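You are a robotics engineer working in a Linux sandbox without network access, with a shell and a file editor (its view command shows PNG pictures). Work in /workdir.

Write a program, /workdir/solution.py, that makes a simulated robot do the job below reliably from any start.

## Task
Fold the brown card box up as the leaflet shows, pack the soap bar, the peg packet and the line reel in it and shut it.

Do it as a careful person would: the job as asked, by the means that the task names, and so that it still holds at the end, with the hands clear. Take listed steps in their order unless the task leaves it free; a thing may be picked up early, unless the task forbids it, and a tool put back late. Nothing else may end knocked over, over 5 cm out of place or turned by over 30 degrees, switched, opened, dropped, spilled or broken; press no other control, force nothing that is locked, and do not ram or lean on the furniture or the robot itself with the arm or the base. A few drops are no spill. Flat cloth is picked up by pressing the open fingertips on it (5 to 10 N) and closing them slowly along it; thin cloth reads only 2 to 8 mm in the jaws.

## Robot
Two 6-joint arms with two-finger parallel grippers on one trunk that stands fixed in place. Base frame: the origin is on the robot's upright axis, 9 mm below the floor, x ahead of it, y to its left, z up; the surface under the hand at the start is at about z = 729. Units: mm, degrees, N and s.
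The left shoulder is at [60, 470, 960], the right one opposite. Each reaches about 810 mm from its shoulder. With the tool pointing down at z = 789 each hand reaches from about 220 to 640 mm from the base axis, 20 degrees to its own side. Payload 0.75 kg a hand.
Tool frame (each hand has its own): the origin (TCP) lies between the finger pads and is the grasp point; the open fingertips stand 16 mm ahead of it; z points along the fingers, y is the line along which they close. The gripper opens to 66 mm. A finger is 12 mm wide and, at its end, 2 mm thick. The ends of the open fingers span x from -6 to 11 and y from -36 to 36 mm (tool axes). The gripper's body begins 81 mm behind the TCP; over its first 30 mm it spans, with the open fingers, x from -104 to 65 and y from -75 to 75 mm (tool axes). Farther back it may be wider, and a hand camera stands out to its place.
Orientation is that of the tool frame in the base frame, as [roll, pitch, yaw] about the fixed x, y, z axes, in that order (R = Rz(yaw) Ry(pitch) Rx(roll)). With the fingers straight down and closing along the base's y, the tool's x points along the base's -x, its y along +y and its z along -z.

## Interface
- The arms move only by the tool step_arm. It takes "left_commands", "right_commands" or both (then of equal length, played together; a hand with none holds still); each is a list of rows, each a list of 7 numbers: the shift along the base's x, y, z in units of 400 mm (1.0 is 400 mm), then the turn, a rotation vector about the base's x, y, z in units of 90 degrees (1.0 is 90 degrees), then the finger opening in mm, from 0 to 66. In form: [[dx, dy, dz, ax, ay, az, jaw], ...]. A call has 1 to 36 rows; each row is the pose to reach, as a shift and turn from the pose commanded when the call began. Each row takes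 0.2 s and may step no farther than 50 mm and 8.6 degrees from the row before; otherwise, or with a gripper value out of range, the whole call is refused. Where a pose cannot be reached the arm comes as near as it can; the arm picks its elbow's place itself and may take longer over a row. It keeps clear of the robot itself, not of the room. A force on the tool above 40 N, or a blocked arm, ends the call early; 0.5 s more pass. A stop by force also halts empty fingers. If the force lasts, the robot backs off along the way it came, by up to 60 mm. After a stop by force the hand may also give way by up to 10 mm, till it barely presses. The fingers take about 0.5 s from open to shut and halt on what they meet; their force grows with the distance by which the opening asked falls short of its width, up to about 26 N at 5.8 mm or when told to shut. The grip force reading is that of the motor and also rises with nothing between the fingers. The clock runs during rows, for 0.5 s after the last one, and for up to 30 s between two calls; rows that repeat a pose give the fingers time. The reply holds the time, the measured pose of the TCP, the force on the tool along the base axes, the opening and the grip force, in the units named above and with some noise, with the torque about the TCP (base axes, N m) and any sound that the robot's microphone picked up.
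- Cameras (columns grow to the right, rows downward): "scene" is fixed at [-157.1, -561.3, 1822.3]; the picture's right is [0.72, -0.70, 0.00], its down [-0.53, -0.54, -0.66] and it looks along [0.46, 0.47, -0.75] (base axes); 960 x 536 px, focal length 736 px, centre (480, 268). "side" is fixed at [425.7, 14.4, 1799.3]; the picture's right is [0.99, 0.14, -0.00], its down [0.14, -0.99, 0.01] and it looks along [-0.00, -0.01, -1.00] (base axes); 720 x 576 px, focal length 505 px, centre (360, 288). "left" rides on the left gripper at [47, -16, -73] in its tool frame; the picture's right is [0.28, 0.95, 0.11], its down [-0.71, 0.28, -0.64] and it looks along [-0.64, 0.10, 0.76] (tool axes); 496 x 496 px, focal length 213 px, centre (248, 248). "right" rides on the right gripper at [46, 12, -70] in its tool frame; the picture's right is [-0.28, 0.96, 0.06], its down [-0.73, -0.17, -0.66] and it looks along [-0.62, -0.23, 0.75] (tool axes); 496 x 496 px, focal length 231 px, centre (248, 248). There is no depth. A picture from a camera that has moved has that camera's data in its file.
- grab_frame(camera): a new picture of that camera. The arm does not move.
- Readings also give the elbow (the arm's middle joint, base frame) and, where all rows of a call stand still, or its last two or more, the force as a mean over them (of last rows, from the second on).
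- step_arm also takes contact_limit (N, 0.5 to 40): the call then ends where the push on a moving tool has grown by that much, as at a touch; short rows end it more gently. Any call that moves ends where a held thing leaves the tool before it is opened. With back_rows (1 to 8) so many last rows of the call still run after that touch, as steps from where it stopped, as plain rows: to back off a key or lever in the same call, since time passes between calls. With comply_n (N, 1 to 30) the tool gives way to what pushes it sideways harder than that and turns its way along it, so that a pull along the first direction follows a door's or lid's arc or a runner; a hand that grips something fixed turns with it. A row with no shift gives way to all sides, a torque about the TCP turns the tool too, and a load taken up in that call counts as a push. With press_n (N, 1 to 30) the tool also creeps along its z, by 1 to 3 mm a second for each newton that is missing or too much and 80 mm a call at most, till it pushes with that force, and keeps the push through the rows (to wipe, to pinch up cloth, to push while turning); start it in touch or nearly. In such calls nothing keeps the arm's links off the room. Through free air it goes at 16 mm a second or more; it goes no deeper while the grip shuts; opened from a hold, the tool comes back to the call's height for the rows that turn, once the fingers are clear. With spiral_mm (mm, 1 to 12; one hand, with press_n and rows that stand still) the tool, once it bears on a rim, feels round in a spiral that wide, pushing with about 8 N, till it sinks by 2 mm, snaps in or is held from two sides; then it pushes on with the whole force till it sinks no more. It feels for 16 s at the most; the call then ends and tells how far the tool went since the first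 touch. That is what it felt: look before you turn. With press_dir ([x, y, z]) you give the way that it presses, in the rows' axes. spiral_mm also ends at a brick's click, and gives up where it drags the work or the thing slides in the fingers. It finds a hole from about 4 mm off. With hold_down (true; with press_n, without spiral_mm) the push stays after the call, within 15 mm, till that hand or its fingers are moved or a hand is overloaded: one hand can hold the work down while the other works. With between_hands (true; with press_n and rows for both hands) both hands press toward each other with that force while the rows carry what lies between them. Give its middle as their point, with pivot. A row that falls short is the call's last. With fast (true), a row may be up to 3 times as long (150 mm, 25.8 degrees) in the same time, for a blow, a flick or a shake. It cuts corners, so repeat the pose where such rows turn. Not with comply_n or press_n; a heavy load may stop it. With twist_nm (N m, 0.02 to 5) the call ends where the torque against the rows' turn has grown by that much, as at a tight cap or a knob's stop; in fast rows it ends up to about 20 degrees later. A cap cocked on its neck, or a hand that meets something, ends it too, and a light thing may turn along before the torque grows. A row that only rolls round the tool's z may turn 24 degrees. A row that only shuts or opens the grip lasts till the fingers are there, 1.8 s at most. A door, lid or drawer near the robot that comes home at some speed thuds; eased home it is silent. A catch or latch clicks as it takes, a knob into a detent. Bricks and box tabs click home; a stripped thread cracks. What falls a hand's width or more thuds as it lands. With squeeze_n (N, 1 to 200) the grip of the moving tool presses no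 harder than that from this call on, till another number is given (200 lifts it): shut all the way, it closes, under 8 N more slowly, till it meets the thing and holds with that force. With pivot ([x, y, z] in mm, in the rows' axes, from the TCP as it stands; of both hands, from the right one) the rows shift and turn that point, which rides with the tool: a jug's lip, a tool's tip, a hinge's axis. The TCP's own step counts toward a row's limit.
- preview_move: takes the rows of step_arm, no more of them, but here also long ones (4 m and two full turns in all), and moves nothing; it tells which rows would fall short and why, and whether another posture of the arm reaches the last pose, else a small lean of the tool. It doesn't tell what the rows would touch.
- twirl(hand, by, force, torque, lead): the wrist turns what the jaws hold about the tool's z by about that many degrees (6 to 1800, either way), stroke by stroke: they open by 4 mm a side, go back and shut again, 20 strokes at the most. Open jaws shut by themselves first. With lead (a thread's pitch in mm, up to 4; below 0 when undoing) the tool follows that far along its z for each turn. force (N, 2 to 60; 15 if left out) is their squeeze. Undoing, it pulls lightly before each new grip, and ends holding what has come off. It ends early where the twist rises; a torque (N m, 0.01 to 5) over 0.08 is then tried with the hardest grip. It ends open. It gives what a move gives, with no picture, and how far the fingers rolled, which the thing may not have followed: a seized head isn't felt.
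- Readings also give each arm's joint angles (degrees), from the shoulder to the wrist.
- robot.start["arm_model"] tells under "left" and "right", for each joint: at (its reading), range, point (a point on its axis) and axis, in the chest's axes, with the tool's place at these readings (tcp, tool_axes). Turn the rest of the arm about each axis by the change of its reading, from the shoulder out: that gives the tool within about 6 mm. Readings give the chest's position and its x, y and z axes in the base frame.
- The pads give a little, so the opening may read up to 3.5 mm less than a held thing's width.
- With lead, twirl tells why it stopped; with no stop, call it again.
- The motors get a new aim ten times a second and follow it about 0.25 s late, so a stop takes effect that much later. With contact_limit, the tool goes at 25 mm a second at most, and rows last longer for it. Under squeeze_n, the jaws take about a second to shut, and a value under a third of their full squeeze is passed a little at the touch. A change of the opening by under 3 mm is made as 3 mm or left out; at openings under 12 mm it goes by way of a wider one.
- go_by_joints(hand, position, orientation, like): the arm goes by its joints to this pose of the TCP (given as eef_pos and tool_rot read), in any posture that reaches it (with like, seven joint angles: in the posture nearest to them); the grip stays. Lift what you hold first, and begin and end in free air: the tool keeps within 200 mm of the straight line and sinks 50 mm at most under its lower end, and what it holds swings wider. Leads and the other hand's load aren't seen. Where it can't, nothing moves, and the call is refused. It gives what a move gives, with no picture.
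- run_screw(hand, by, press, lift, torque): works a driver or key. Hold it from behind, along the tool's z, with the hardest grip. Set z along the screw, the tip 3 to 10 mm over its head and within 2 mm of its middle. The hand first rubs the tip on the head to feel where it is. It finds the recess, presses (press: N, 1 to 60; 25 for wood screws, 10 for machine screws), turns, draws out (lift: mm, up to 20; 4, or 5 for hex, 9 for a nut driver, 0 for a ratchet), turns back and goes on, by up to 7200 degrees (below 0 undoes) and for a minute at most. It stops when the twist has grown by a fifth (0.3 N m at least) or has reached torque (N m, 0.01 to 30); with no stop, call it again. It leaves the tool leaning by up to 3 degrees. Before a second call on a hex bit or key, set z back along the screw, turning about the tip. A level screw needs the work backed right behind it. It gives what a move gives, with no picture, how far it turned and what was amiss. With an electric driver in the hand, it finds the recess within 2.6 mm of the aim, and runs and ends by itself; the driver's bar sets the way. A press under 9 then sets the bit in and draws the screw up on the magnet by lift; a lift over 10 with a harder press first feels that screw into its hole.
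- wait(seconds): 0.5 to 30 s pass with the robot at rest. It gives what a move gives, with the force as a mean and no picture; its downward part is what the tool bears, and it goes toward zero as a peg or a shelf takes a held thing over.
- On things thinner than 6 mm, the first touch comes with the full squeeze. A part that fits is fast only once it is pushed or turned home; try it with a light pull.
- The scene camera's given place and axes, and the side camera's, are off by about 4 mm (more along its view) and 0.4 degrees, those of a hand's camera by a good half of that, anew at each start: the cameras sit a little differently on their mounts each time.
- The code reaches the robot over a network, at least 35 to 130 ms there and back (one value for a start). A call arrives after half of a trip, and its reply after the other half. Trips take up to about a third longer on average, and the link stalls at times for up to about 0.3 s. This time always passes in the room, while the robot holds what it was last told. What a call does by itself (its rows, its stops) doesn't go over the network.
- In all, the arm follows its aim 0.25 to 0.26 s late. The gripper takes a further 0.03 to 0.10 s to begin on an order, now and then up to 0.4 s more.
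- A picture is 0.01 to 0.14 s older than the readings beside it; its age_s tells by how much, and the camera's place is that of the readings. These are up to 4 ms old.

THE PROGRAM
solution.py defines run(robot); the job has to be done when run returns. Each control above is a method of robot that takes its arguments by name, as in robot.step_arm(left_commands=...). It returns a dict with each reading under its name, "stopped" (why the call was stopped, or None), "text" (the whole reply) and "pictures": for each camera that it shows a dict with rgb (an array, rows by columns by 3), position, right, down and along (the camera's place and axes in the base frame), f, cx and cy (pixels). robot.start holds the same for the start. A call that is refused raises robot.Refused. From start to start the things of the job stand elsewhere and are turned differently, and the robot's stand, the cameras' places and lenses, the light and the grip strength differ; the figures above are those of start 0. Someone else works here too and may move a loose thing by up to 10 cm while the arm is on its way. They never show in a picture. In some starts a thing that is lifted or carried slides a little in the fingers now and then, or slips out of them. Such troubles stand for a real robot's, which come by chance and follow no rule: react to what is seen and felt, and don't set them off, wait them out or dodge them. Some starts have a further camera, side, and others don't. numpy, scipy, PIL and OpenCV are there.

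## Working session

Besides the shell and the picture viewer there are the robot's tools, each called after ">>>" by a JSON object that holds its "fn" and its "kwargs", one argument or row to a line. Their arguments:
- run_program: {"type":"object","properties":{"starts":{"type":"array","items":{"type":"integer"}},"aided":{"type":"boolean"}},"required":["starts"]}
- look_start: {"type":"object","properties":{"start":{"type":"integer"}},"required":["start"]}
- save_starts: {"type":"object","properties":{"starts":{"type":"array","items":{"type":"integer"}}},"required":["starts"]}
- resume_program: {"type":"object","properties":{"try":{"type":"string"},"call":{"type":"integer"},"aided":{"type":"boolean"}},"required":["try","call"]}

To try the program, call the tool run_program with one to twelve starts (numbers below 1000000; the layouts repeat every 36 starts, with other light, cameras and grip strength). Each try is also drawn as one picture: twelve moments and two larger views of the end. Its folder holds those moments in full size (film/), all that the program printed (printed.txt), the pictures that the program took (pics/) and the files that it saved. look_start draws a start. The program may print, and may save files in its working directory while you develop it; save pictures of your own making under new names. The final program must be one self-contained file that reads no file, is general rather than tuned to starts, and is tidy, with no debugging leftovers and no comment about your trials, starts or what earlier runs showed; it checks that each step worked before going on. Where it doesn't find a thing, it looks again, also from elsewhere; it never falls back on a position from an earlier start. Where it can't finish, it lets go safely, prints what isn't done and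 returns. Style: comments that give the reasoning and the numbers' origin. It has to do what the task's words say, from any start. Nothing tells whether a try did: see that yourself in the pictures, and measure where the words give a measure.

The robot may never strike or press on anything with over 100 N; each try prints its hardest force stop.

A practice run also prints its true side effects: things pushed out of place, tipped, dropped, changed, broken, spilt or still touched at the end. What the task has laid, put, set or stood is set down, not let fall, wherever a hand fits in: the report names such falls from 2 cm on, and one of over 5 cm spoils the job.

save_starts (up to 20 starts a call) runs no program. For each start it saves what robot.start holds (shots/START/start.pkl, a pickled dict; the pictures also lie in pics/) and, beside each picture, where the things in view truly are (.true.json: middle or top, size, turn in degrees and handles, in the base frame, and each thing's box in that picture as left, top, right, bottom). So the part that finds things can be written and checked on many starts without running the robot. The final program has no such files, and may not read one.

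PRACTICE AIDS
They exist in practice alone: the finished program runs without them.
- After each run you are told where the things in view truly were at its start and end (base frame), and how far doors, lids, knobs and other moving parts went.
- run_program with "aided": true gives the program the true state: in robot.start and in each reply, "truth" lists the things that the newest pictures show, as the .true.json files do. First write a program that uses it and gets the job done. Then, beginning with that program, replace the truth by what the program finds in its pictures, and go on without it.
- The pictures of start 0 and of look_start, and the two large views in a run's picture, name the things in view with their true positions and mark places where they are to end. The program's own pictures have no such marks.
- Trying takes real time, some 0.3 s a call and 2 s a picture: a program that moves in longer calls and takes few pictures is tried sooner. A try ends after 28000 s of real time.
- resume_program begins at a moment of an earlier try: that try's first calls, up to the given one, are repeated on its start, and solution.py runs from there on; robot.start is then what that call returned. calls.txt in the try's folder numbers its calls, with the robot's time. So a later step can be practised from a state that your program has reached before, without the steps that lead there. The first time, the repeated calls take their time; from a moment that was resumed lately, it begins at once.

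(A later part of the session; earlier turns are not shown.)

```bash
cd /workdir && wc -l src/*.py dev.py && cat build.sh && cat x/j3.py && df -h . | tail -1 && cat src/a_base.py
```

```text
   84 src/a_base.py
  242 src/b_arm.py
  251 src/c_model.py
  227 src/d_eyes.py
   46 src/d_goods.py
   85 src/e_fold.py
  733 src/f_job.py
  147 dev.py
 1815 total
#!/bin/bash
# build.sh [script]: library + (dev helpers + script) -> solution.py ; lib.py = library alone
cd /workdir; cat src/*.py > lib.py
if [ -n "$1" ]; then cat lib.py dev.py $1 > solution.py; else cp lib.py solution.py; fi
python3 -c "import ast;ast.parse(open('solution.py').read())"
def main(robot):
    J=dev(robot); J.cheat=False
    if J.fake:
        t=robot.start['truth']; J.box=true_state(t,{})[0]; J.room,J.inland=chart(list(J.eyes.first.values()),J.box)
        robot.r['text']='click'
        J.pack=lambda: None
    J.work(int(J.fake))
/dev/vda        252G   14G   68G  17% /
import re

import cv2
import numpy as np
from scipy import ndimage
from scipy.spatial.transform import Rotation

HANDS = ("left", "right")
X, Y, Z = np.eye(3)


class Failed(Exception):
    """A step could not be done; the text says which."""


# ---------------------------------------------------------------- poses

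def unit(v):
    v = np.asarray(v, float)
    return v / np.linalg.norm(v, axis=-1, keepdims=True)


def rot(v):
    """Rotation matrix of a rotation vector (radians)."""
    a = float(np.sqrt(v[0] ** 2 + v[1] ** 2 + v[2] ** 2))
    if a < 1e-12:
        return np.eye(3)
    x, y, z = v[0] / a, v[1] / a, v[2] / a
    k = np.array([[0, -z, y], [z, 0, -x], [-y, x, 0]])
    return np.eye(3) + np.sin(a) * k + (1 - np.cos(a)) * k @ k


def turn(axis, degrees):
    return rot(np.asarray(axis, float) * np.radians(degrees))


def rotvec(r):
    v = 0.5 * np.array([r[2, 1] - r[1, 2], r[0, 2] - r[2, 0], r[1, 0] - r[0, 1]])
    sin, cos = np.sqrt(v @ v), (r[0, 0] + r[1, 1] + r[2, 2] - 1) / 2
    if cos < -0.99:
        return Rotation.from_matrix(r[:3, :3]).as_rotvec()
    return v * (np.arctan2(sin, cos) / sin if sin > 1e-12 else 1)


def pose(p=(0, 0, 0), r=None):
    t = np.eye(4)
    t[:3, 3] = p
    if r is not None:
        t[:3, :3] = r
    return t


def inverse(t):
    return pose(-t[:3, :3].T @ t[:3, 3], t[:3, :3].T)


def apply(t, points):
    return np.asarray(points, float) @ t[:3, :3].T + t[:3, 3]


def about(point, axis, degrees):
    """The motion that turns things about a line."""
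    r = turn(axis, degrees)
    return pose(point - r @ point, r)


def gap(a, b):
    """Shift and rotation vector that lead from pose a to pose b."""
    return b[:3, 3] - a[:3, 3], rotvec(b[:3, :3] @ a[:3, :3].T)


def blend(a, b, f):
    shift, spin = gap(a, b)
    return pose(a[:3, 3] + f * shift, rot(f * spin) @ a[:3, :3])


def heading(v):
    return np.degrees(np.arctan2(v[1], v[0]))


def wrap(degrees, period=360):
    return (degrees + period / 2) % period - period / 2
```

```bash
cd /workdir && cat src/b_arm.py
```

```text
# ---------------------------------------------------------------- arms

TIP = np.array([3.5, 0, 16])
JOINTS = [0, 1, 3, 4, 5, 6]     # the third of the seven readings is a dummy
BAND = np.array([0.15, 0.65, 0.33, 0.15, 0.17, 0.2])
STICK = np.array([0.08, 0.25, 0.2, 0.3, 0.3, 0.3])
SAG = np.array([0.16, 0.16, 0.1, 0.47, 0.56, 1.16])


class Arm:
    def __init__(self, start, hand):
        self.hand = hand
        model = start["arm_model"][hand]
        chest = pose(start["chest position"], np.array(start["chest axes"]).T)
        self.at = np.array(model["at"])[JOINTS]
        self.limits = np.array(model["range"])[JOINTS].T + [[3], [-3]]
        self.points = apply(chest, np.array(model["point"])[JOINTS])
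        self.axes = unit(np.array(model["axis"])[JOINTS] @ chest[:3, :3].T)
        u, _, v = np.linalg.svd(np.array(model["tool_axes"]).T)
        self.tool = chest @ pose(model["tcp"], u @ v)
        self.shoulder = self.points[1]
        self.error = np.zeros(6)
        self.jaw = 66.0
        self.push, self.load = np.zeros(3), np.zeros(3)
        self.read(start)
        self.lead = 0.18 * SAG * self.loads(self.q)
        self.command = self.order(self.q, self.lead)
        self.aim = self.q.copy()

    def chain(self, q):
        t, axes, points = np.eye(4), [], []
        for axis, point, angle in zip(self.axes, self.points, q - self.at):
            t = t @ about(point, axis, angle)
            axes.append(t[:3, :3] @ axis)
            points.append(t[:3, :3] @ point + t[:3, 3])
        return t @ self.tool, np.array(axes), np.array(points)

    def solve(self, goal, q):
        q = np.array(q, float)
        for _ in range(40):
            t, axes, points = self.chain(q)
            shift, spin = gap(t, goal)
            miss = np.r_[shift, 200 * spin]
            if miss @ miss < 1e-3:
                break
            jac = np.c_[np.cross(axes, t[:3, 3] - points), 200 * axes].T
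            step = np.degrees(np.linalg.solve(jac.T @ jac + 25 * np.eye(6), jac.T @ miss))
            q = np.clip(q + step * min(1, 20 / abs(step).max()), *self.limits)
        return q, np.sqrt(miss @ miss)

    def read(self, reply):
        h = self.hand
        self.reading = pose(reply[h + "_eef_pos"], Rotation.from_euler("xyz", reply[h + "_tool_rot"], degrees=True).as_matrix())
        self.q = np.array(reply[h + "_joint angles"])[JOINTS]
        t, axes, points = self.chain(self.q)
        shift, spin = gap(t, self.reading)
        jac = np.c_[np.cross(axes, t[:3, 3] - points), 60 * axes].T
        self.q += np.degrees(np.linalg.solve(jac.T @ jac + 3600 * np.eye(6), jac.T @ np.r_[shift, 60 * spin]))
        self.opening, self.grip = reply[h + "_finger_gap"], reply[h + "_grasp_force"]
        self.force = np.array(reply.get(h + "_mean force", reply[h + "_force"]))

    def loads(self, q):
        """Gravity's moment about each joint, in N m, for rough link weights."""
        t, axes, points = self.chain(q)
        out = np.zeros(6)
        for place, newtons, joints in ((points[2], 8, 2), (points[4], 5, 3), (apply(t, [-10, 0, -110]), 8, 6)):
            arm = place - points[:joints]
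            out[:joints] += newtons * (arm[:, 0] * axes[:joints, 1] - arm[:, 1] * axes[:joints, 0]) / 1000
        return out

    def true(self, q=None):
        q = self.q if q is None else q
        return self.chain(q + self.error)[0]

    def joints_for(self, goal, q):
        real, miss = self.solve(goal, q + self.error)
        return real - self.error, miss

    def posture(self, goal):
        """Joint angles for a pose, with the wrist bent downward."""
        waist = self.axes[0, 2] * heading(goal[:3, 3] - 180 * goal[:3, 2] - self.shoulder)
        q = np.array([waist, 30, 90, 0, 55, 0.0])
        q[5] = np.clip(np.degrees(gap(self.chain(q)[0], goal)[1] @ self.chain(q)[1][5]), -165, 165)
        return self.joints_for(goal, q)

    def strain(self, goals, floor):
        """How awkward a run of poses is: near the joints' limits, a straight wrist or the deck."""
        q, _ = self.posture(goals[0][0])
        worst = 0
        for goal, _ in goals:
            q, miss = self.joints_for(goal, q)
            hull = apply(self.chain(q)[0], HULL)
            room = min(np.maximum(hull[:, 0] - DECK_X, hull[:, 2] - DECK_Z).min(), apply(goal, HULL)[:, 2].min() - floor - 10)
            margin = np.minimum(q - self.limits[0], self.limits[1] - q).min()
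            worst = max(worst, 100 * (miss > 1) + max(0, 12 - margin) + max(0, 30 - abs(q[4])) + 5 * max(0, 5 - room))
        return worst

    def order(self, q, lead):
        t, axes, points = self.chain(q)
        levers = np.cross(axes, apply(t, TIP) - points) / 1000
        lead = np.where(lead * (levers @ self.push) < -0.2, 0, lead)
        return self.chain(q + lead + SAG * (1.45 * levers @ (self.push + self.load) - self.loads(q)))[0]

    def insist(self, most):
        """Add to the push most of the force that the fingertip's lag tells of; tell the lag."""
        t, axes, points = self.chain(self.q)
        levers = np.cross(axes, apply(t, TIP) - points)
        give = levers.T @ (np.radians(1.45 * SAG)[:, None] * levers) / 1000
        lag = apply(self.chain(self.aim)[0], TIP) - apply(t, TIP)
        self.load = self.load + 0.7 * np.linalg.solve(give + 0.2 * np.eye(3), lag)
        self.load *= min(1, most / (np.linalg.norm(self.load) + 1e-9))
        self.aim = self.q.copy()
        return np.linalg.norm(lag)

    def band(self, q):
        band = BAND.copy()
        band[1] += 0.07 * abs(self.loads(q)[1])
        return band


class Hands:
    def __init__(self, robot):
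        self.robot = robot
        self.arms = {h: Arm(robot.start, h) for h in HANDS}
        self.left, self.right = self.arms["left"], self.arms["right"]
        self.reply, self.clicks, self.carrying = robot.start, 0, False

    def route(self, arm, goals, pace):
        """Joint angles and jaw openings, row by row, through a list of (pose, opening)."""
        q, jaw, rows = arm.aim, arm.jaw, []
        here = arm.true(q)
        for goal in goals:
            goal, opening = goal if isinstance(goal, tuple) else (goal, jaw)
            shift, spin = gap(here, goal)
            n = int(max(1, np.ceil(np.linalg.norm(shift) / pace - 0.05), np.ceil(np.degrees(np.linalg.norm(spin)) / min(7, 1.5 + pace / 3))))
            for i in range(1, n + 1):
                q, miss = arm.joints_for(blend(here, goal, i / n), q)
                if miss > 25:
                    raise Failed(f"the {arm.hand} arm does not reach {goal[:3, 3].round()}")
                rows.append((q, jaw + (opening - jaw) * i / n))
            here, jaw = goal, opening
        return rows

    def move(self, pace=30, free=HANDS, rest=1, options=None, **goals):
        routes = {h: self.route(self.arms[h], g if isinstance(g, list) else [g], pace) for h, g in goals.items()}
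        return self.play(routes, free, rest, options)

    def travel(self, hand, goal, height):
        """Rise to a height, swing over by the joints and come down on the goal."""
        arm = self.arms[hand]
        here, (there, jaw) = arm.true(arm.aim), goal
        height = max(height, min(there[2, 3], here[2, 3] + 80))
        over = [pose(max(0, height - t[2, 3]) * Z) @ t for t in (here, there)]
        end, miss = arm.posture(there)
        if miss > 25:
            raise Failed(f"the {hand} arm does not reach {there[:3, 3].round()}")
        up, down = [arm.aim], [end]
        for path, low, high in ((up, here, over[0]), (down, there, over[1])):
            for f in np.linspace(0, 1, int((high[2, 3] - low[2, 3]) / 32) + 2)[1:]:
                path.append(arm.joints_for(blend(low, high, f), path[-1])[0])
        first, last = up[-1], down.pop()
        n = int(max(abs(last - first).max() / 7.5, np.linalg.norm(gap(*over)[0]) / 40)) + 1
        rows = [(q, arm.jaw) for q in up[1:]] + [(q, jaw) for q in [*np.linspace(first, last, n + 1)[1:], *down[::-1]]]
        return self.play({hand: rows})

    def play(self, routes, free=HANDS, rest=1, options=None):
        n = max(len(r) for r in routes.values())
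        state = {h: (self.arms[h].aim, self.arms[h].lead, self.arms[h].jaw) for h in routes}
        plan = {h: [] for h in routes}
        for i in range(n):
            new, pause = {}, False
            for h, route in routes.items():
                arm = self.arms[h]
                q0, lead0, _ = state[h]
                q, jaw = route[min(i, len(route) - 1)]
                band = arm.band(q)
                lead = np.clip(lead0 + 20 * (q - q0), -band, band)
                pause |= abs(lead - lead0)[1] > 1.0 and not arm.push.any()
                new[h] = (q, lead, jaw)
            for h in routes:
                q, lead, jaw = new[h]
                if pause:
                    plan[h].append((self.arms[h].order(state[h][0], lead), state[h][2]))
                plan[h].append((self.arms[h].order(q, lead), jaw))
            state = new
        still = {h: (arm.command, arm.jaw) for h, arm in self.arms.items() if arm.push.any() or arm.load.any()}
        steps = [{**still, **dict(zip(plan, step))} for step in zip(*plan.values())]
        steps += steps[-1:] * rest
        for _ in range(20):
            done = self.send(steps, options or {})
            slipped = "left the tool" in (self.reply["stopped"] or "") and not self.carrying
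            ramp = [{h: (blend(self.arms[h].command, t, f), jaw) for h, (t, jaw) in steps[done - 1].items()} for f in (0.25, 0.5, 0.75, 1)]
            steps = ramp * slipped + steps[done:]
            if not steps or self.reply["stopped"] and not slipped:
                break
        for h, arm in self.arms.items():
            arm.read(self.reply)
            if h in routes:
                arm.aim, arm.lead = state[h][:2]
                if self.reply["stopped"]:
                    arm.aim, arm.lead = arm.q.copy(), np.zeros(6)
                elif h in free:
                    band = arm.band(arm.q) + STICK
                    arm.lead = np.clip(arm.aim + arm.lead - arm.q, -band, band)
                    arm.aim = arm.q.copy()
                    arm.command = arm.order(arm.aim, arm.lead)
        return self.reply["stopped"]


    def send(self, steps, options):
        """Play as many of the steps as one call holds; tell how many are done."""
        last = {h: self.arms[h].command for h in steps[0]}
        rows = []
        for i, step in enumerate(steps):
            gaps = [gap(last[h], t) for h, (t, _) in step.items()]
            parts = int(max(max(np.linalg.norm(s) / 49, np.degrees(np.linalg.norm(w)) / 8.4) for s, w in gaps)) + 1
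            if rows and (len(rows) + parts > 36 or any(np.linalg.norm(gap(self.arms[h].command, t)[1]) > 2.8 for h, (t, _) in step.items())):
                break
            rows += [(i, {h: (blend(last[h], t, (k + 1) / parts), jaw) for h, (t, jaw) in step.items()}) for k in range(parts)]
            last = {h: t for h, (t, _) in step.items()}
        call = dict(options)
        for h in last:
            arm = self.arms[h]
            call[h + "_commands"] = [[*map(float, np.concatenate(gap(arm.command, row[h][0])) / np.repeat([400, np.pi / 2], 3)), float(row[h][1])] for _, row in rows]
            arm.command, arm.jaw = rows[-1][1][h]
        self.reply = self.robot.step_arm(**call)
        self.clicks += self.reply["text"].count("click")
        if "short" in self.reply["text"] or self.reply["stopped"]:
            log("   MOVE", self.reply["t"], (self.reply["stopped"] or "")[11:75], re.findall(r"\(row.*short.*", self.reply["text"])[:1], len(rows), *[self.arms[h].command[:3, 3].round() for h in last])
        if not self.reply["stopped"]:
            return rows[-1][0] + 1
        number = re.search(r"row (\d+)", self.reply["stopped"])
        done, row = rows[min(len(rows), int(number[1])) - 1 if number else -1]
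        for h, arm in self.arms.items():
            arm.read(self.reply)
            arm.command, arm.jaw = arm.reading, row[h][1] if h in row else arm.jaw
            try:
                self.robot.go_by_joints(hand=h, position=self.reply[h + "_eef_pos"], orientation=self.reply[h + "_tool_rot"], like=self.reply[h + "_joint angles"])
            except self.robot.Refused as why:
                log("   MOVE refused", h, why)
        return done + 1
```

```bash
cd /workdir && cat src/c_model.py
```

```text
# ---------------------------------------------------------------- the blank

CARD = 2.8
HALF_U, HALF_V, WALL = 96.6, 89.1, 51.1
EAR_V = 85.7


def mirrored(half):
    return half + [(-u, v) for u, v in half[::-1]]


def die_cut():
    """name: (parent, point of the crease, its axis, outline), in the flat blank's frame."""
    cut = {
        "base": (None, (0, 0), X, mirrored([(96.6, -89.1), (96.6, 89.1)])),
        "front": ("base", (0, -89.1), -X, mirrored([(98, -140.2), (98, -96), (96.6, -89.1)])),
        "top": ("front", (0, -140.2), -X, mirrored([(93.5, -147), (93.5, -140.2)])),
        "inner": ("top", (0, -147), -X, mirrored([(36, -196.7), (38, -200), (70, -200), (72, -196.7), (91, -196.7), (93.5, -147)])),
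        "back": ("base", (0, 89.1), X, mirrored([(96.6, 89.1), (96.6, 140.2)])),
        "lid": ("back", (0, 140.2), X, mirrored([(92.1, 140.2), (92.1, 308.6)])),
        "flap": ("lid", (0, 308.6), X, mirrored([(87.5, 308.6), (75.4, 351)])),
    }
    for s in (-1, 1):
        cut["side", s] = ("base", (s * 96.6, 0), -s * Y, [(s * u, v) for u, v in [(96.6, -85.7), (147.7, -85.7), (147.7, 85.7), (96.6, 85.7)]])
        cut["wing", s] = ("lid", (s * 92.1, 224), -s * Y, [(s * u, v) for u, v in [(92.1, 146), (103, 149), (113, 156.5), (122, 167), (135, 193), (135, 284.8), (92.1, 301.5)]])
        for e in (-1, 1):
            cut["ear", s, e] = (("side", s), (s * 122, e * 85.7), e * X, [(s * u, e * v) for u, v in [(99.7, 85.7), (146, 85.7), (146, 125.5), (136, 145 - 0.7 * e), (99.7, 145 - 0.7 * e)]])
    return cut


CUT = die_cut()
PANELS = list(CUT)
SLOTS = [[(s * 36, -85.0), (s * 72, -85.0), (s * 72, -79.8), (s * 36, -79.8)] for s in (-1, 1)]


def inside(outline, points):
    """Which of the points (n by 2) lie in a polygon."""
    a = np.asarray(outline, float)
    b = np.roll(a, -1, 0)
    u, v = points[:, :1], points[:, 1:2]
    cross = (a[:, 1] > v) != (b[:, 1] > v)
    at = a[:, 0] + (v - a[:, 1]) * (b[:, 0] - a[:, 0]) / (b[:, 1] - a[:, 1] + 1e-12)
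    return (cross & (u < at)).sum(1) % 2 == 1


def edge_samples(spacing=7):
    """Points on the cut edges and creases: panel number, place, outward normal, is it a crease."""
    rows = []
    for k, name in enumerate(PANELS):
        _, point, axis, outline = CUT[name]
        for ring in [outline] + (SLOTS if name == "base" else []):
            ring, hole = np.array(ring, float), ring is not outline
            for a, b in zip(ring, np.roll(ring, -1, 0)):
                n = int(np.linalg.norm(b - a) / spacing)
                if n == 0:
                    continue
                places = a + (b - a) * ((np.arange(n) + 0.5) / n)[:, None]
                out = unit([b[1] - a[1], a[0] - b[0]])
                if inside(ring, places[:1] + 0.1 * out)[0] != hole:
                    out = -out
                for p in places:
                    beyond = [other for other in PANELS if other != name and inside(CUT[other][3], (p + 0.3 * out)[None])[0]]
                    if not beyond or beyond[0] == CUT[name][0]:
                        rows.append((k, *p, 0, *out, 0, bool(beyond)))
    rows = np.array(rows)
    return rows[:, 0].astype(int), rows[:, 1:4], rows[:, 4:7], rows[:, 7] > 0


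EDGE_PANEL, EDGE_PLACE, EDGE_OUT, EDGE_CREASE = edge_samples()


def frames(angles):
    """Pose of each panel in the box's frame, for crease angles given by name."""
    out = {None: np.eye(4)}
    for name, (parent, point, axis, _) in CUT.items():
        angle = angles.get(name, 0)
        out[name] = out[parent] @ about(np.array([*point, 0.0]), axis, angle) if angle else out[parent]
    return out


# ---------------------------------------------------------------- pictures

class View:
    def __init__(self, picture):
        self.rgb = np.ascontiguousarray(picture["rgb"])
        u, _, v = np.linalg.svd(np.array([picture["right"], picture["down"], picture["along"]], float).T)
        self.given = pose(picture["position"], u @ v)
        self.place = self.given.copy()
        self.f, self.centre = picture["f"], np.array([picture["cx"], picture["cy"]]) - 0.5
        r, g, b = cv2.split(np.log(self.rgb.astype(np.float32) + 12))
        self.tones = cv2.merge([(r + g + b) / 3, r - g, (r + g) / 2 - b])
        light = cv2.GaussianBlur(self.rgb.max(2), (0, 0), 1)
        dark = (light < 0.36 * np.percentile(light, 85)).astype(np.uint8)
        self.dark = cv2.dilate(cv2.morphologyEx(dark, cv2.MORPH_OPEN, np.ones((7, 7), np.uint8)), np.ones((7, 7), np.uint8))

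    def project(self, points, place=None):
        p = apply(inverse(self.place if place is None else place), points)
        return self.centre + self.f * p[..., :2] / np.maximum(p[..., 2:], 5)

    def cast(self, pixels, z):
        """Where the pixels' rays meet the level plane at height z."""
        pixels = np.asarray(pixels, float)
        rays = np.concatenate([(pixels - self.centre) / self.f, np.ones_like(pixels[..., :1])], -1) @ self.place[:3, :3].T
        return self.place[:3, 3] + rays * (z - self.place[2, 3]) / np.minimum(rays[..., 2:], -1e-3)


def sample(image, pixels, outside=0):
    flat = pixels.reshape(len(pixels), -1, 2).astype(np.float32)
    got = cv2.remap(image, flat[..., 0], flat[..., 1], cv2.INTER_LINEAR, borderMode=cv2.BORDER_CONSTANT, borderValue=outside)
    return got.reshape(pixels.shape[:-1] + image.shape[2:])


def hidden(points, eye, panels, own=None):
    """Which points a panel hides from the eye."""
    out = np.zeros(len(points), bool)
    for k, name in enumerate(PANELS):
        back = inverse(panels[k])
        e, p = apply(back, eye), apply(back, points)
        test = np.flatnonzero((p[:, 2] * np.sign(e[2]) < -0.5) & (own != k))
        hit = p[test] + (e - p[test]) * (p[test, 2] / (p[test, 2] - e[2]))[:, None]
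        out[test] |= inside(CUT[name][3], hit)
    return out


def panel_poses(box, angles):
    f = frames(angles)
    return np.array([box @ f[name] for name in PANELS])


class Edges:
    """The box's edges that a view should show, and how well the picture backs each at each sideways offset."""

    def __init__(self, view, place, panels, reach, skip=()):
        eye = place[:3, 3]
        t = panels[EDGE_PANEL]
        mid = np.einsum("nij,nj->ni", t[:, :3, :3], EDGE_PLACE) + t[:, :3, 3]
        out, up = np.einsum("nij,nj->ni", t[:, :3, :3], EDGE_OUT), t[:, :3, 2]
        sight = unit(eye - mid)
        face = np.sign((sight * up).sum(1))
        pixel = view.project(mid, place)
        along = view.project(mid + np.cross(up, out), place) - pixel
        scale = np.linalg.norm(along, axis=1) + 1e-9
        along /= scale[:, None]
        normal = along[:, ::-1] * [1, -1]
        across = ((view.project(mid + out, place) - pixel) * normal).sum(1)
        thick = abs(((view.project(mid + up, place) - pixel) * normal).sum(1)) * CARD
        parent = panels[[PANELS.index(CUT[n][0] or n) for n in PANELS]][EDGE_PANEL][:, :3, 2]
        bent = EDGE_CREASE & ((parent * up).sum(1) < 0.8)
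        rim = ~EDGE_CREASE & ((sight * out).sum(1) > 0) & (thick > 0.35)
        lift = np.where(rim, 0, face * CARD / 2)
        self.local = EDGE_PLACE + lift[:, None] * Z
        pixel = view.project(mid + up * lift[:, None], place)
        size = view.rgb.shape[1::-1]
        keep = (apply(inverse(place), mid)[:, 2] > 25) & (pixel > 3).all(1) & (pixel < np.subtract(size, 4)).all(1)
        keep &= ~np.isin(EDGE_PANEL, [PANELS.index(n) for n in skip])
        keep &= ~EDGE_CREASE | bent | ((abs(across) > 0.3) & (face > 0))
        keep[keep] = ~hidden((mid + 2 * sight)[keep], eye, panels, EDGE_PANEL[keep])
        keep &= sample(view.dark, pixel[None], 1)[0] == 0
        self.index = np.flatnonzero(keep)
        self.view, self.reach = view, reach
        self.local, self.panel, self.pixel, self.normal = self.local[keep], EDGE_PANEL[keep], pixel[keep], normal[keep]
        self.weight = np.clip(scale[keep] * 7 / 6, 0.3, 1)
        self.offsets = np.arange(-reach, reach + 1.0)
        if not keep.any():
            self.score = np.zeros((0, len(self.offsets)))
            return
        rim, bent, crease = rim[keep], bent[keep], EDGE_CREASE[keep]
        span = np.arange(-reach - 9, reach + 10.0)
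        run = np.linspace(-1, 1, 7) * np.clip(3.5 * scale[keep], 3, 7)[:, None]
        grid = self.pixel[:, None, None] + span[:, None, None] * self.normal[:, None, None] + run[:, None, :, None] * along[keep][:, None, None]
        patch = sample(view.tones, grid)
        profile, flutes = patch.mean(2), abs(np.diff(patch[..., 0], 2)).mean(2)
        flutes -= 1.5 * np.median(flutes, 1, keepdims=True)
        blind = ndimage.maximum_filter1d(sample(view.dark, grid, 1).max(2), 5, 1) > 0
        slope = ndimage.gaussian_filter1d(profile, 1.2, 1, order=1)
        step = np.sqrt(((slope / [0.016, 0.0045, 0.008]) ** 2).sum(2))
        width = np.where(crease, 1.7 * abs(across[keep]), 0.5 * thick[keep])
        ridge = np.zeros_like(step)
        sigmas = np.array([1.0, 1.5, 2.2, 3.2])
        nearest = abs(np.log(width[:, None] / sigmas + 1e-9)).argmin(1)
        for k, sigma in enumerate(sigmas):
            line = profile[nearest == k, :, 0]
            smooth = ndimage.gaussian_filter1d(line, 0.7 * sigma, 1)
            d = int(round(2.2 * sigma))
            left, right = np.roll(smooth, d, 1) - smooth, np.roll(smooth, -d, 1) - smooth
            ridge[nearest == k] = np.maximum(0, np.minimum((left + right) / 2, 2 * np.minimum(left, right)))
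        cut = np.maximum(ridge / 0.04, np.minimum(0.6 * step, 1.3 + 0.02 * step)) + np.maximum(0, flutes) / 0.04
        raw = np.where((crease & ~bent)[:, None], ridge / 0.022, np.where(rim[:, None], cut, step))
        raw = ndimage.gaussian_filter1d(raw, 0.6, 1)
        score = raw ** 2 / (raw ** 2 + 3) * (raw / (ndimage.maximum_filter1d(raw, 7, 1) + 1e-6)) ** 4
        self.score = np.where(blind, 0.1, score)[:, 9:-9]

    def shift(self, place, panels):
        t = panels[self.panel]
        points = np.einsum("nij,nj->ni", t[:, :3, :3], self.local) + t[:, :3, 3]
        return ((self.view.project(points, place) - self.pixel) * self.normal).sum(1)


def align(views, scene, spread, skip=(), search=True, x=None):
    """Fit numbers x (prior: zero, give or take spread) so that the edges of scene(x) lie on those in the views.

    scene(x) gives the cameras' poses and the panels' poses.
    """
    spread = np.asarray(spread, float)
    n = len(spread)
    x = np.zeros(n) if x is None else np.asarray(x) / spread
    rng = np.random.default_rng(0)
    for reach in (36, 10, 6) if search else (10, 6):
        places, panels = scene(x * spread)
        edges = [Edges(v, p, panels, reach, skip) for v, p in zip(views, places)]
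        columns = []
        for k in range(n):
            places, panels = scene((x + 0.01 * np.eye(n)[k]) * spread)
            columns.append(np.concatenate([e.shift(p, panels) for e, p in zip(edges, places)]) / 0.01)
        jac = np.array(columns).T
        score, weight = np.concatenate([e.score for e in edges]), np.concatenate([e.weight for e in edges])
        if len(score) < 10:
            return x * spread, np.diag(spread ** 2), 0.0
        offsets, rows = edges[0].offsets, np.arange(len(score))
        d = np.zeros(n)
        if reach > 10:
            crowd = rng.normal(size=(600, n))
            crowd[0] = 0
            for blur in (6, 6, 4, 4, 2.5, 2.5, 1.5, 1.5):
                soft = ndimage.gaussian_filter1d(score, blur, 1, mode="nearest") * blur ** 0.5
                soft = (soft - soft.mean(1, keepdims=True)) * weight[:, None]
                soft[:, [0, -1]] = 0
                at = np.clip(np.rint(crowd @ jac.T).astype(int) + reach, 0, 2 * reach)
                merit = soft[rows, at].sum(1) - 0.25 * ((x + crowd) ** 2).sum(1)
                best = crowd[np.argsort(-merit)[:30]]
                shape = np.linalg.cholesky(np.linalg.inv(n * jac.T @ jac / len(jac) / blur ** 2 + 4 * np.eye(n)))
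                crowd = np.r_[best, np.repeat(best, 15, 0) + rng.normal(size=(450, n)) @ shape.T]
            d = best[0]
        for sigma in {36: (3, 2.5, 2, 2), 10: (3, 2.5, 2, 2, 1.5, 1.5), 6: (1.5, 1.5, 1.2, 1.2, 1.2, 1.2)}[reach]:
            near = score * np.exp(-0.5 * ((offsets - (jac @ d)[:, None]) / sigma) ** 2)
            total = near.sum(1)
            trust = 0.5 * weight * total ** 2 / (total ** 2 + 0.3) / sigma ** 2
            info = jac.T @ (jac * trust[:, None]) + np.eye(n)
            d = np.linalg.solve(info, jac.T @ (trust * (near @ offsets) / (total + 1e-9)) - x)
        x = x + d
    support = (weight * np.minimum(total, 1)).sum() / (weight.sum() + 5)
    return x * spread, np.linalg.inv(info) * np.outer(spread, spread), support


def nudge(t, x, centre=None):
    """Pose t shifted by x[:3] (mm) and turned by x[3:6] (degrees, base axes) about a centre."""
    centre = t[:3, 3] if centre is None else centre
    r = rot(np.radians(x[3:6]))
    return pose(centre + x[:3] - r @ centre, r) @ t
```

```bash
cd /workdir && cat src/d_eyes.py src/d_goods.py src/e_fold.py
```

```text
# ---------------------------------------------------------------- looking

CELL = 2.5
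TABLE = np.stack(np.meshgrid(np.arange(-200, 1000, CELL), np.arange(-600, 900, CELL), indexing="ij"), -1)


def from_above(view, image, z, outside=0):
    """A picture laid out on the level plane at height z, one pixel for each cell of TABLE."""
    return sample(image, view.project(np.dstack([TABLE, np.full(TABLE.shape[:2], z)])), outside)


def edge_maps(view, z):
    """For twelve directions of an edge's normal, how much each cell of a level plane looks like such an edge."""
    tones = from_above(view, cv2.GaussianBlur(view.tones, (0, 0), 0.8), z) / np.float32([0.016, 0.0045, 0.008])
    blind = cv2.dilate(from_above(view, view.dark, z, 1), np.ones((5, 5), np.uint8)) > 0
    gx, gy = np.gradient(tones, axis=(0, 1))
    xx, xy, yy = [cv2.GaussianBlur((a * b).sum(2), (0, 0), 0.9) for a, b in ((gx, gx), (gx, gy), (gy, gy))]
    maps = []
    for a in np.radians(np.arange(12) * 30.0):
        score = np.maximum(0, ((xx - yy) * float(np.cos(a)) + 2 * xy * float(np.sin(a))) / (xx + yy + 3)) ** 2 * ~blind
        maps.append((score - cv2.blur(score, (13, 13))) * ~blind)
    return maps


def search(views, z, angles, skip=()):
    """The pose on the table at which the box's level edges fit the views best, and how clearly it beats any other."""
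    panels = panel_poses(np.eye(4), angles)[EDGE_PANEL]
    points = np.einsum("nij,nj->ni", panels[:, :3, :3], EDGE_PLACE) + panels[:, :3, 3]
    runs = np.einsum("nij,nj->ni", panels[:, :3, :3], np.cross(Z, EDGE_OUT))
    use = (abs(runs[:, 2]) < 0.35) & (points[:, 2] < 60) & ~np.isin(EDGE_PANEL, [PANELS.index(name) for name in skip])
    points, runs, weights = points[use], runs[use], np.where(EDGE_CREASE[use], 0.3, 1).astype(np.float32)
    layers = np.rint(points[:, 2] / 12.5) * 12.5
    margin = int(380 / CELL)
    size = np.subtract(TABLE.shape[:2], 2 * margin)
    yaws, total = np.arange(-50, 50.5, 1.25), 0
    for view in views:
        maps = {layer: edge_maps(view, z + layer) for layer in set(layers)}
        fit = np.zeros((len(yaws), *size), np.float32)
        for sheet, yaw in zip(fit, yaws):
            cells = np.rint(points @ turn(Z, yaw).T / CELL).astype(int) + margin
            ways = np.rint((heading(runs.T) + yaw + 90) / 15).astype(int) % 12
            for (i, j, _), way, layer, weight in zip(cells, ways, layers, weights):
                sheet += weight * maps[layer][way][i:i + size[0], j:j + size[1]]
        total = total + ndimage.uniform_filter(ndimage.maximum_filter(fit, (4, 9, 9)), (2, 3, 3)) ** 2
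    k, i, j = np.unravel_index(total.argmax(), total.shape)
    best = total[k, i, j]
    total[:, max(0, i - 12):i + 13, max(0, j - 12):j + 13] = 0
    return pose([*TABLE[i + margin, j + margin], z], turn(Z, yaws[k])), best / total.max()


FLAT = panel_poses(np.eye(4), {})


class Eyes:
    """The cameras, and the fit of their errors and the arms' on the flat blank."""

    def __init__(self, robot, arms):
        self.robot, self.arms = robot, arms
        pictures = robot.start["pictures"]
        self.fixed = [camera for camera in pictures if camera not in HANDS]
        self.mount = {camera: np.zeros(6) for camera in pictures}
        self.first = {camera: self.view(camera, picture) for camera, picture in pictures.items()}
        self.bracket = {h: inverse(arms[h].reading) @ self.first[h].given for h in HANDS}

    def errors(self):
        return [self.arms[h].error for h in HANDS] + list(self.mount.values())

    def forget(self):
        for error in self.errors():
            error[:] = 0

    def view(self, camera, picture=None):
        view = View(picture or self.robot.grab_frame(camera=camera)["pictures"][camera])
        view.camera, view.seen = camera, None
        if camera in HANDS:
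            view.q = self.arms[camera].q.copy()
            view.bracket = inverse(self.arms[camera].chain(view.q)[0]) @ view.given
        view.place = self.place(view)
        return view

    def place(self, view):
        error = self.mount[view.camera]
        given = self.arms[view.camera].true(view.q) @ view.bracket if view.camera in HANDS else view.given
        return given @ pose(error[:3], rot(np.radians(error[3:])))

    def shows(self, hand, goal, points):
        """Which points the hand's camera would show from a pose; the fingers fill the picture's lower half."""
        view = self.first[hand]
        share = view.project(points, goal @ self.bracket[hand]) / view.rgb.shape[1::-1]
        return ((share > 0.03) & (share < [0.97, 0.42])).all(-1)

    def sight(self, view, box):
        """Where a camera stands in the flat blank's frame, by its picture alone."""
        place = inverse(box) @ self.place(view)
        x, spread, view.support = align([view], lambda x: ([nudge(place, x, 0 * Z)], FLAT), [12, 12, 7, 1.5, 1.5, 3])
        view.seen = nudge(place, x, 0 * Z)
        view.weights = np.linalg.cholesky(np.linalg.inv(spread + np.diag([0.5, 0.5, 0.5, 0.1, 0.1, 0.1]) ** 2)).T

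    def calibrate(self, views, box, anew=False):
        """Fit the blank's pose, the joints' offsets and the cameras' mounts to the sightings; odd ones count little."""
        for view in views:
            if anew or view.seen is None:
                self.sight(view, box)
        errors = self.errors()
        spread = np.r_[[1, 0.5, 0.5, 2, 2, 2] * 2, np.concatenate([np.repeat([2, 0.25] if c in HANDS else [4, 0.4], 3) for c in self.mount]), 50, 50, 20, 10]

        def misses(x):
            x = x * spread
            for error, values in zip(errors, x[:-4].reshape(-1, 6)):
                error[:] = values
            moved = nudge(box, np.r_[x[-4:-1], 0, 0, x[-1]])
            motions = [inverse(moved) @ self.place(v) @ inverse(v.seen) for v in views]
            return np.array([v.weights @ np.r_[m[:3, 3], np.degrees(rotvec(m))] for v, m in zip(views, motions)]), moved

        x = np.r_[np.concatenate(errors), np.zeros(4)] / spread
        miss = misses(x)[0]
        jac = np.stack([(misses(x + step)[0] - miss) * 1e3 for step in 1e-3 * np.eye(len(x))], -1)
        trust = np.ones(len(views))
        for scale in np.geomspace(2000, 20, 12):
            step = np.linalg.solve(np.einsum("n,nij,nik->jk", trust, jac, jac) + np.eye(len(x)), -np.einsum("n,nij,ni->j", trust, jac, miss) - x)
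            trust = 1 / (1 + ((miss + jac @ step) ** 2).sum(1) / scale)
        return misses(x + step)[1], trust


def branch(names):
    """These panels and all that hang on them."""
    out = list(names)
    for name, (parent, *_) in CUT.items():
        if parent in out and name not in out:
            out.append(name)
    return out


def refine(views, box, angles, loose, skip=(), slide=0):
    """Fit the box's pose on the table and the loose creases' angles; with slide (mm), search that far for the pose."""
    def state(x):
        return nudge(box, np.r_[x[:2], 0, 0, 0, x[2]]), {**angles, **{name: angles[name] + a for name, a in zip(loose, x[3:])}}

    def scene(x):
        shifts = np.zeros((len(views), 3)) if slide else x[3 + len(loose):].reshape(-1, 3)
        return [pose(shift) @ view.place for view, shift in zip(views, shifts)], panel_poses(*state(x))

    spread = [slide, slide, slide / 3] if slide else [3, 3, 1] + [2.5] * len(loose) + [0.3 if view.camera in HANDS else 1 for view in views for _ in "xyz"]
    x, _, support = align(views, scene, spread, skip, slide > 0)
    return *state(x), support


def merit(views, box, angles, name, later=()):
    """How much of the edges that move with a crease the views do show, less what is missing."""
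    panels = panel_poses(box, angles)
    edges = [Edges(view, view.place, panels, 1, set(PANELS) - set(branch([name])) | set(branch(later))) for view in views]
    moving = ~EDGE_CREASE | ~np.isin(EDGE_PANEL, [PANELS.index(name), PANELS.index("inner")])
    return sum((e.weight * moving[e.index]) @ (e.score.max(1, initial=0) - 0.35) for e in edges)


def track(views, box, angles, worked):
    """Follow the box: its pose by the panels that were left alone, then each worked crease's angle, then all at once."""
    box = refine(views, box, angles, [], branch(worked), 12)[0]
    for k, name in enumerate(worked):
        span = np.arange(-36 if name[0] == "ear" else 0, 115, 0.7 if name in ("back", "lid") else 2)
        angles = max(({**angles, name: a} for a in span), key=lambda option: merit(views, box, option, name, worked[k + 1:]))
    return refine(views, box, angles, list(angles))


def lid_slope(views, box):
    """The lid's angle over the rim at which two views agree best about its print, and how well they do."""
    grid = np.dstack(np.mgrid[-85:85, 150:300, 0:1]) - CARD / 2 * Z

    def likeness(slope):
        points = apply(box @ frames({"back": 88, "lid": 92 - slope})["lid"], grid)
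        a, b = [ndimage.gaussian_laplace(sample(view.tones, view.project(points))[..., 0], 1.5) for view in views]
        seen = cv2.dilate(sum(sample(view.dark, view.project(points), 1) for view in views), disc(12)) == 0
        return a[seen] @ b[seen] / (np.linalg.norm(a[seen]) * np.linalg.norm(b[seen]) + 0.1)

    return max((likeness(slope), slope) for slope in np.arange(-3, 15, 0.5))[::-1]


def disc(radius):
    size = 2 * int(radius / CELL) + 1
    return cv2.getStructuringElement(cv2.MORPH_ELLIPSE, (size, size))


def cells(points):
    """Indices into TABLE for points of the base frame."""
    index = np.clip(np.rint((np.asarray(points)[..., :2] - TABLE[0, 0]) / CELL), 0, np.subtract(TABLE.shape[:2], 1)).astype(int)
    return index[..., 0], index[..., 1]


def tray_in(covered):
    """The oblong of a tray's size that stands out best from a map of the covered cells."""
    def outside(points, yaw, length, width):
        return (abs(points @ turn(Z, yaw)[:2, :2]) - [length / 2, width / 2]).max(-1)

    offsets, found = CELL * np.dstack(np.mgrid[-80:81, -80:81]), []
    for shape in np.mgrid[0:180:3, 280:326:15, 128:149:10].reshape(3, -1).T:
        out = outside(offsets, *shape)
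        weights = np.float32(0.3 * (out < 0) - 1.2 * np.sign(out) * (abs(out) < 15))
        _, fit, _, (j, i) = cv2.minMaxLoc(cv2.matchTemplate(covered[:420, :340], weights, cv2.TM_CCORR))
        found.append((fit, *shape, i + 80, j + 80))
    _, *shape, i, j = max(found)
    return outside(TABLE - TABLE[i, j], *shape) < 0


def chart(views, box):
    """For each cell, how far it is from the things that stand on the table, and how far inside the table's edge."""
    places = apply(inverse(box), np.c_[TABLE.reshape(-1, 2), np.zeros(TABLE.size // 2)])
    blank = np.any([inside(outline, places) for *_, outline in CUT.values()], 0).reshape(TABLE.shape[:2]).astype(np.uint8)
    blank = cv2.dilate(blank, disc(10))
    border = cv2.dilate(blank, disc(50)) > blank
    votes = 100.0 * blank
    for view in views:
        tones = cv2.GaussianBlur(from_above(view, view.tones, box[2, 3]), (0, 0), 1.5)
        seen = from_above(view, view.dark | (view.rgb[..., 0] > 245), box[2, 3], 1) == 0
        seen &= np.linalg.norm(TABLE - view.place[:2, 3], axis=2) < 2.5 * (view.place[2, 3] - box[2, 3])
        if (border & seen).sum() > 1500:
            wood = np.median(tones[border & seen], 0)
            like = (((tones - wood) / [0.6, 0.035 + 0.08 * wood[2], max(0.075, 0.25 * wood[2])]) ** 2).sum(2) < 1
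            votes += seen * (cv2.morphologyEx(like.astype(np.uint8), cv2.MORPH_OPEN, disc(10)) - 0.4)
    parts = ndimage.label(cv2.morphologyEx((votes > 0).astype(np.uint8), cv2.MORPH_OPEN, disc(10)))[0]
    bare = (parts == parts[cells(box[:3, 3])]).astype(np.uint8)
    top = cv2.fillConvexPoly(np.zeros_like(bare), cv2.convexHull(cv2.findNonZero(bare)), 1)
    covered = top & (1 - bare) & (votes != 0)
    tray = np.uint8(tray_in(np.float32(covered) - bare))
    things = tray | (cv2.morphologyEx(covered, cv2.MORPH_OPEN, disc(40)) > cv2.dilate(tray, disc(30)))
    return [CELL * (ndimage.distance_transform_edt(free) - ndimage.distance_transform_edt(1 - free)) for free in (1 - things, top)]



# ---------------------------------------------------------------- the goods

GOODS = {"soap bar": (80, 50, [0, -0.8, 1]), "peg packet": (86, 42, [0, -0.5, -0.5]), "line reel": (54, 54, [0, 0.75, -0.35])}
TALL = 22
FINE = 1.25


def traits(view, grid, hue):
    """What a view shows on a level grid: the way that edges run (two numbers), colour, and print."""
    pixels = view.project(grid)
    tones = cv2.GaussianBlur(sample(cv2.GaussianBlur(view.tones, (0, 0), 0.7), pixels), (0, 0), 0.6)
    seen = 1 - cv2.dilate(sample(view.dark, pixels, 1), np.ones((5, 5), np.uint8)).astype(np.float32)
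    gx, gy = np.gradient(tones / np.float32([0.03, 0.012, 0.02]), axis=(0, 1))
    xx, xy, yy = [cv2.GaussianBlur((a * b).sum(2), (0, 0), 0.7) for a, b in ((gx, gx), (gx, gy), (gy, gy))]
    colour = tones @ np.float32(hue)
    colour -= cv2.blur(colour * seen, (121, 121)) / (cv2.blur(seen, (121, 121)) + 0.01)
    a, b, c = [cv2.blur(m * seen, (7, 7)) for m in (xx, xy, yy)]
    busy = a + c - np.hypot(a - c, 2 * b)
    return np.dstack([(xx - yy) / (xx + yy + 3), 2 * xy / (xx + yy + 3), colour, busy / (busy + 3)]) * seen[..., None]


def stencil(name, yaw, scale):
    """The weights that the traits have for a thing's top, turned by yaw."""
    length, width, _ = GOODS[name]
    x, y = np.mgrid[-48:49, -48:49] * FINE
    u, v, _ = np.moveaxis(np.dstack([x, y, 0 * x]) @ turn(Z, yaw), -1, 0)
    out = np.hypot(u, v) - scale * width / 2 if length == width else np.maximum(abs(u) - scale * length / 2, abs(v) - scale * width / 2)
    gx, gy = np.gradient(np.tanh(out / 2))
    rim, halo, label = [band / band.sum() for band in ((-9 < out) & (out < -1), (2 < out) & (out < 12), out < -10)]
    return np.dstack([*np.array([gx * gx - gy * gy, 2 * gx * gy]) / (gx * gx + gy * gy).sum(), 3 * (rim - halo), 0.5 * label]).astype(np.float32)


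def locate(view, name, centre, reach):
    """How well a thing's top fits the level plane through a centre at best, within reach of it; its pose and its width."""
    length, width, hue = GOODS[name]
    steps = np.arange(-reach - 60, reach + 60.1, FINE)
    grid = np.stack(np.meshgrid(steps, steps, 0, indexing="ij"), -1)[:, :, 0] + centre
    maps, found = traits(view, grid, hue), []
    for yaw in range(0, 180, 180 if length == width else 10 if reach > 50 else 3):
        for scale in (1,) if reach > 50 else (0.94, 1, 1.06):
            _, fit, _, (j, i) = cv2.minMaxLoc(cv2.matchTemplate(maps, stencil(name, yaw, scale), cv2.TM_CCORR))
            found.append((fit, pose(grid[i + 48, j + 48], turn(Z, yaw)), scale * width))
    best = max(found, key=lambda option: option[0])
    return locate(view, name, best[1][:3, 3], 10) if reach > 50 else best

# ---------------------------------------------------------------- hand poses at a crease

DECK_X, DECK_Z = 186, 842
BLOCKS = np.array([[[-15, 15], [-75, 75], [-100, -75]], [[-115, -35], [-30, 30], [-145, -93]], [[30, 67], [-25, 25], [-97, -73]], [[-35, 35], [-35, 35], [-170, -100]]], float)
HULL = np.array([[x, y, z] for xs, ys, zs in BLOCKS for x in xs for y in ys for z in zs])


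def polar(r, degrees, off=0.0):
    """A point r along a flap that stands at this angle and off to its outer side: (outward, up) from the crease."""
    a = np.radians(degrees)
    return np.array([r * np.cos(a) + off * np.sin(a), r * np.sin(a) - off * np.cos(a)])


class Plane:
    """Hand poses in an upright plane."""

    def __init__(self, origin, out, flip=1, tilt=0.0, up=Z):
        self.frame = pose(origin, np.array([np.cross(out, up), out, up]).T)
        self.rest = turn(Y, tilt) @ np.diag([-flip, flip, -1.0])
        self.flip = flip
        self.corner = 3.7 - 4.7 * np.clip(self.rest[2, 0] * 20, -1, 1)

    def hand(self, point, lean, opening, tip=0, jaw=None):
        """The outer (1) or inner (-1) fingertip, or their middle, at a point; the hand leans inward."""
        r = turn(X, lean) @ self.rest
        t = self.frame @ pose([0, *point] - r @ [self.corner, tip * self.flip * opening / 2, 16], r)
        return t, float(np.clip(opening if jaw is None else jaw, 0, 66))

    def pinned(self, inset, lean, opening, jaw=None, up=0):
        """The inner fingertip on the card; as the hand leans, the tip rolls onto its 2 mm thick back."""
        return self.hand([-inset, 1 + up + 2.5 * np.sin(np.radians(max(0, lean)))], lean, opening, -1, jaw)


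def erecting(c, wall, away=0):
    """The outer fingertip against the front wall, the inner one over the inner wall."""
    return c.hand(polar(np.interp(wall, [72, 88], [47, 39]), wall, CARD / 2) + [away, 0], -40, 66, 1)


def rolling(c):
    """The outer fingertip keeps the front wall upright while the inner one turns the inner wall down."""
    goals = []
    for slope, r, lean in ((160, 32, -34), (175, 32, -26), (188, 34, -19), (200, 37, -13), (212, 41, -8), (224, 44, -4), (236, 46, -1), (246, 48, 1)):
        inner = polar(r, slope, CARD / 2) + [-6, 50.5]
        goals.append(c.hand(inner, lean, (1.5 - inner[0]) / np.cos(np.radians(lean)), -1))
    return goals


def astride(c, jaw, up=3, lean=2):
    return c.hand([-6 - (jaw < 40) * jaw / 5, up], lean, 0, 0, jaw)


def pushing(c, back, lid=0, along=150, away=0):
    """The shut fingers behind the lid: first with their backs on its far end, then with their tips on its face."""
    if back + lid < 68:
        return c.hand(polar(220, back, CARD / 2) - polar(18, 68, -2) + [away, 0], -45, 0)
    return c.hand(polar(WALL, back) + polar(along, back + lid, CARD / 2 + 2) + [away, 0], -45 + lid / 4, 0)


def swinging(c, begin):
    course = [(a,) for a in np.linspace(begin - 8, 80, 8)] + [(90, 5, 130), (92, 20, 100), (92, 38, 80), (91, 54, 66)]
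    return [pushing(c, begin - 10, away=40)] + [pushing(c, *step) for step in course]


def guarding(c, away=0):
    return c.hand([4 + away, 30 + away], -45, 0)


HORN = [(62, 10, 62, -25), (64, -2, 62, -25), (66, -10, 61, -25), (66, -16, 60, -25), (72, -17, 58, -32), (78, -15, 57, -40), (83, -9, 57, -45)]


def horn(c, out, up, lean):
    return c.hand([out, up], lean, 0)


def Crease(box, angles, name, along=0.0, tilt=0.0, flip=1):
    """The plane across a crease."""
    parent, point, axis, _ = CUT[name]
    t = box @ frames(angles)[parent]
    return Plane(apply(t, np.array([*point, 0]) + along * abs(axis)), t[:3, :3] @ np.cross(Z, axis), flip, tilt, t[:3, 2])


def lifted(goal, by):
    return pose(by * Z) @ goal[0], goal[1]
```

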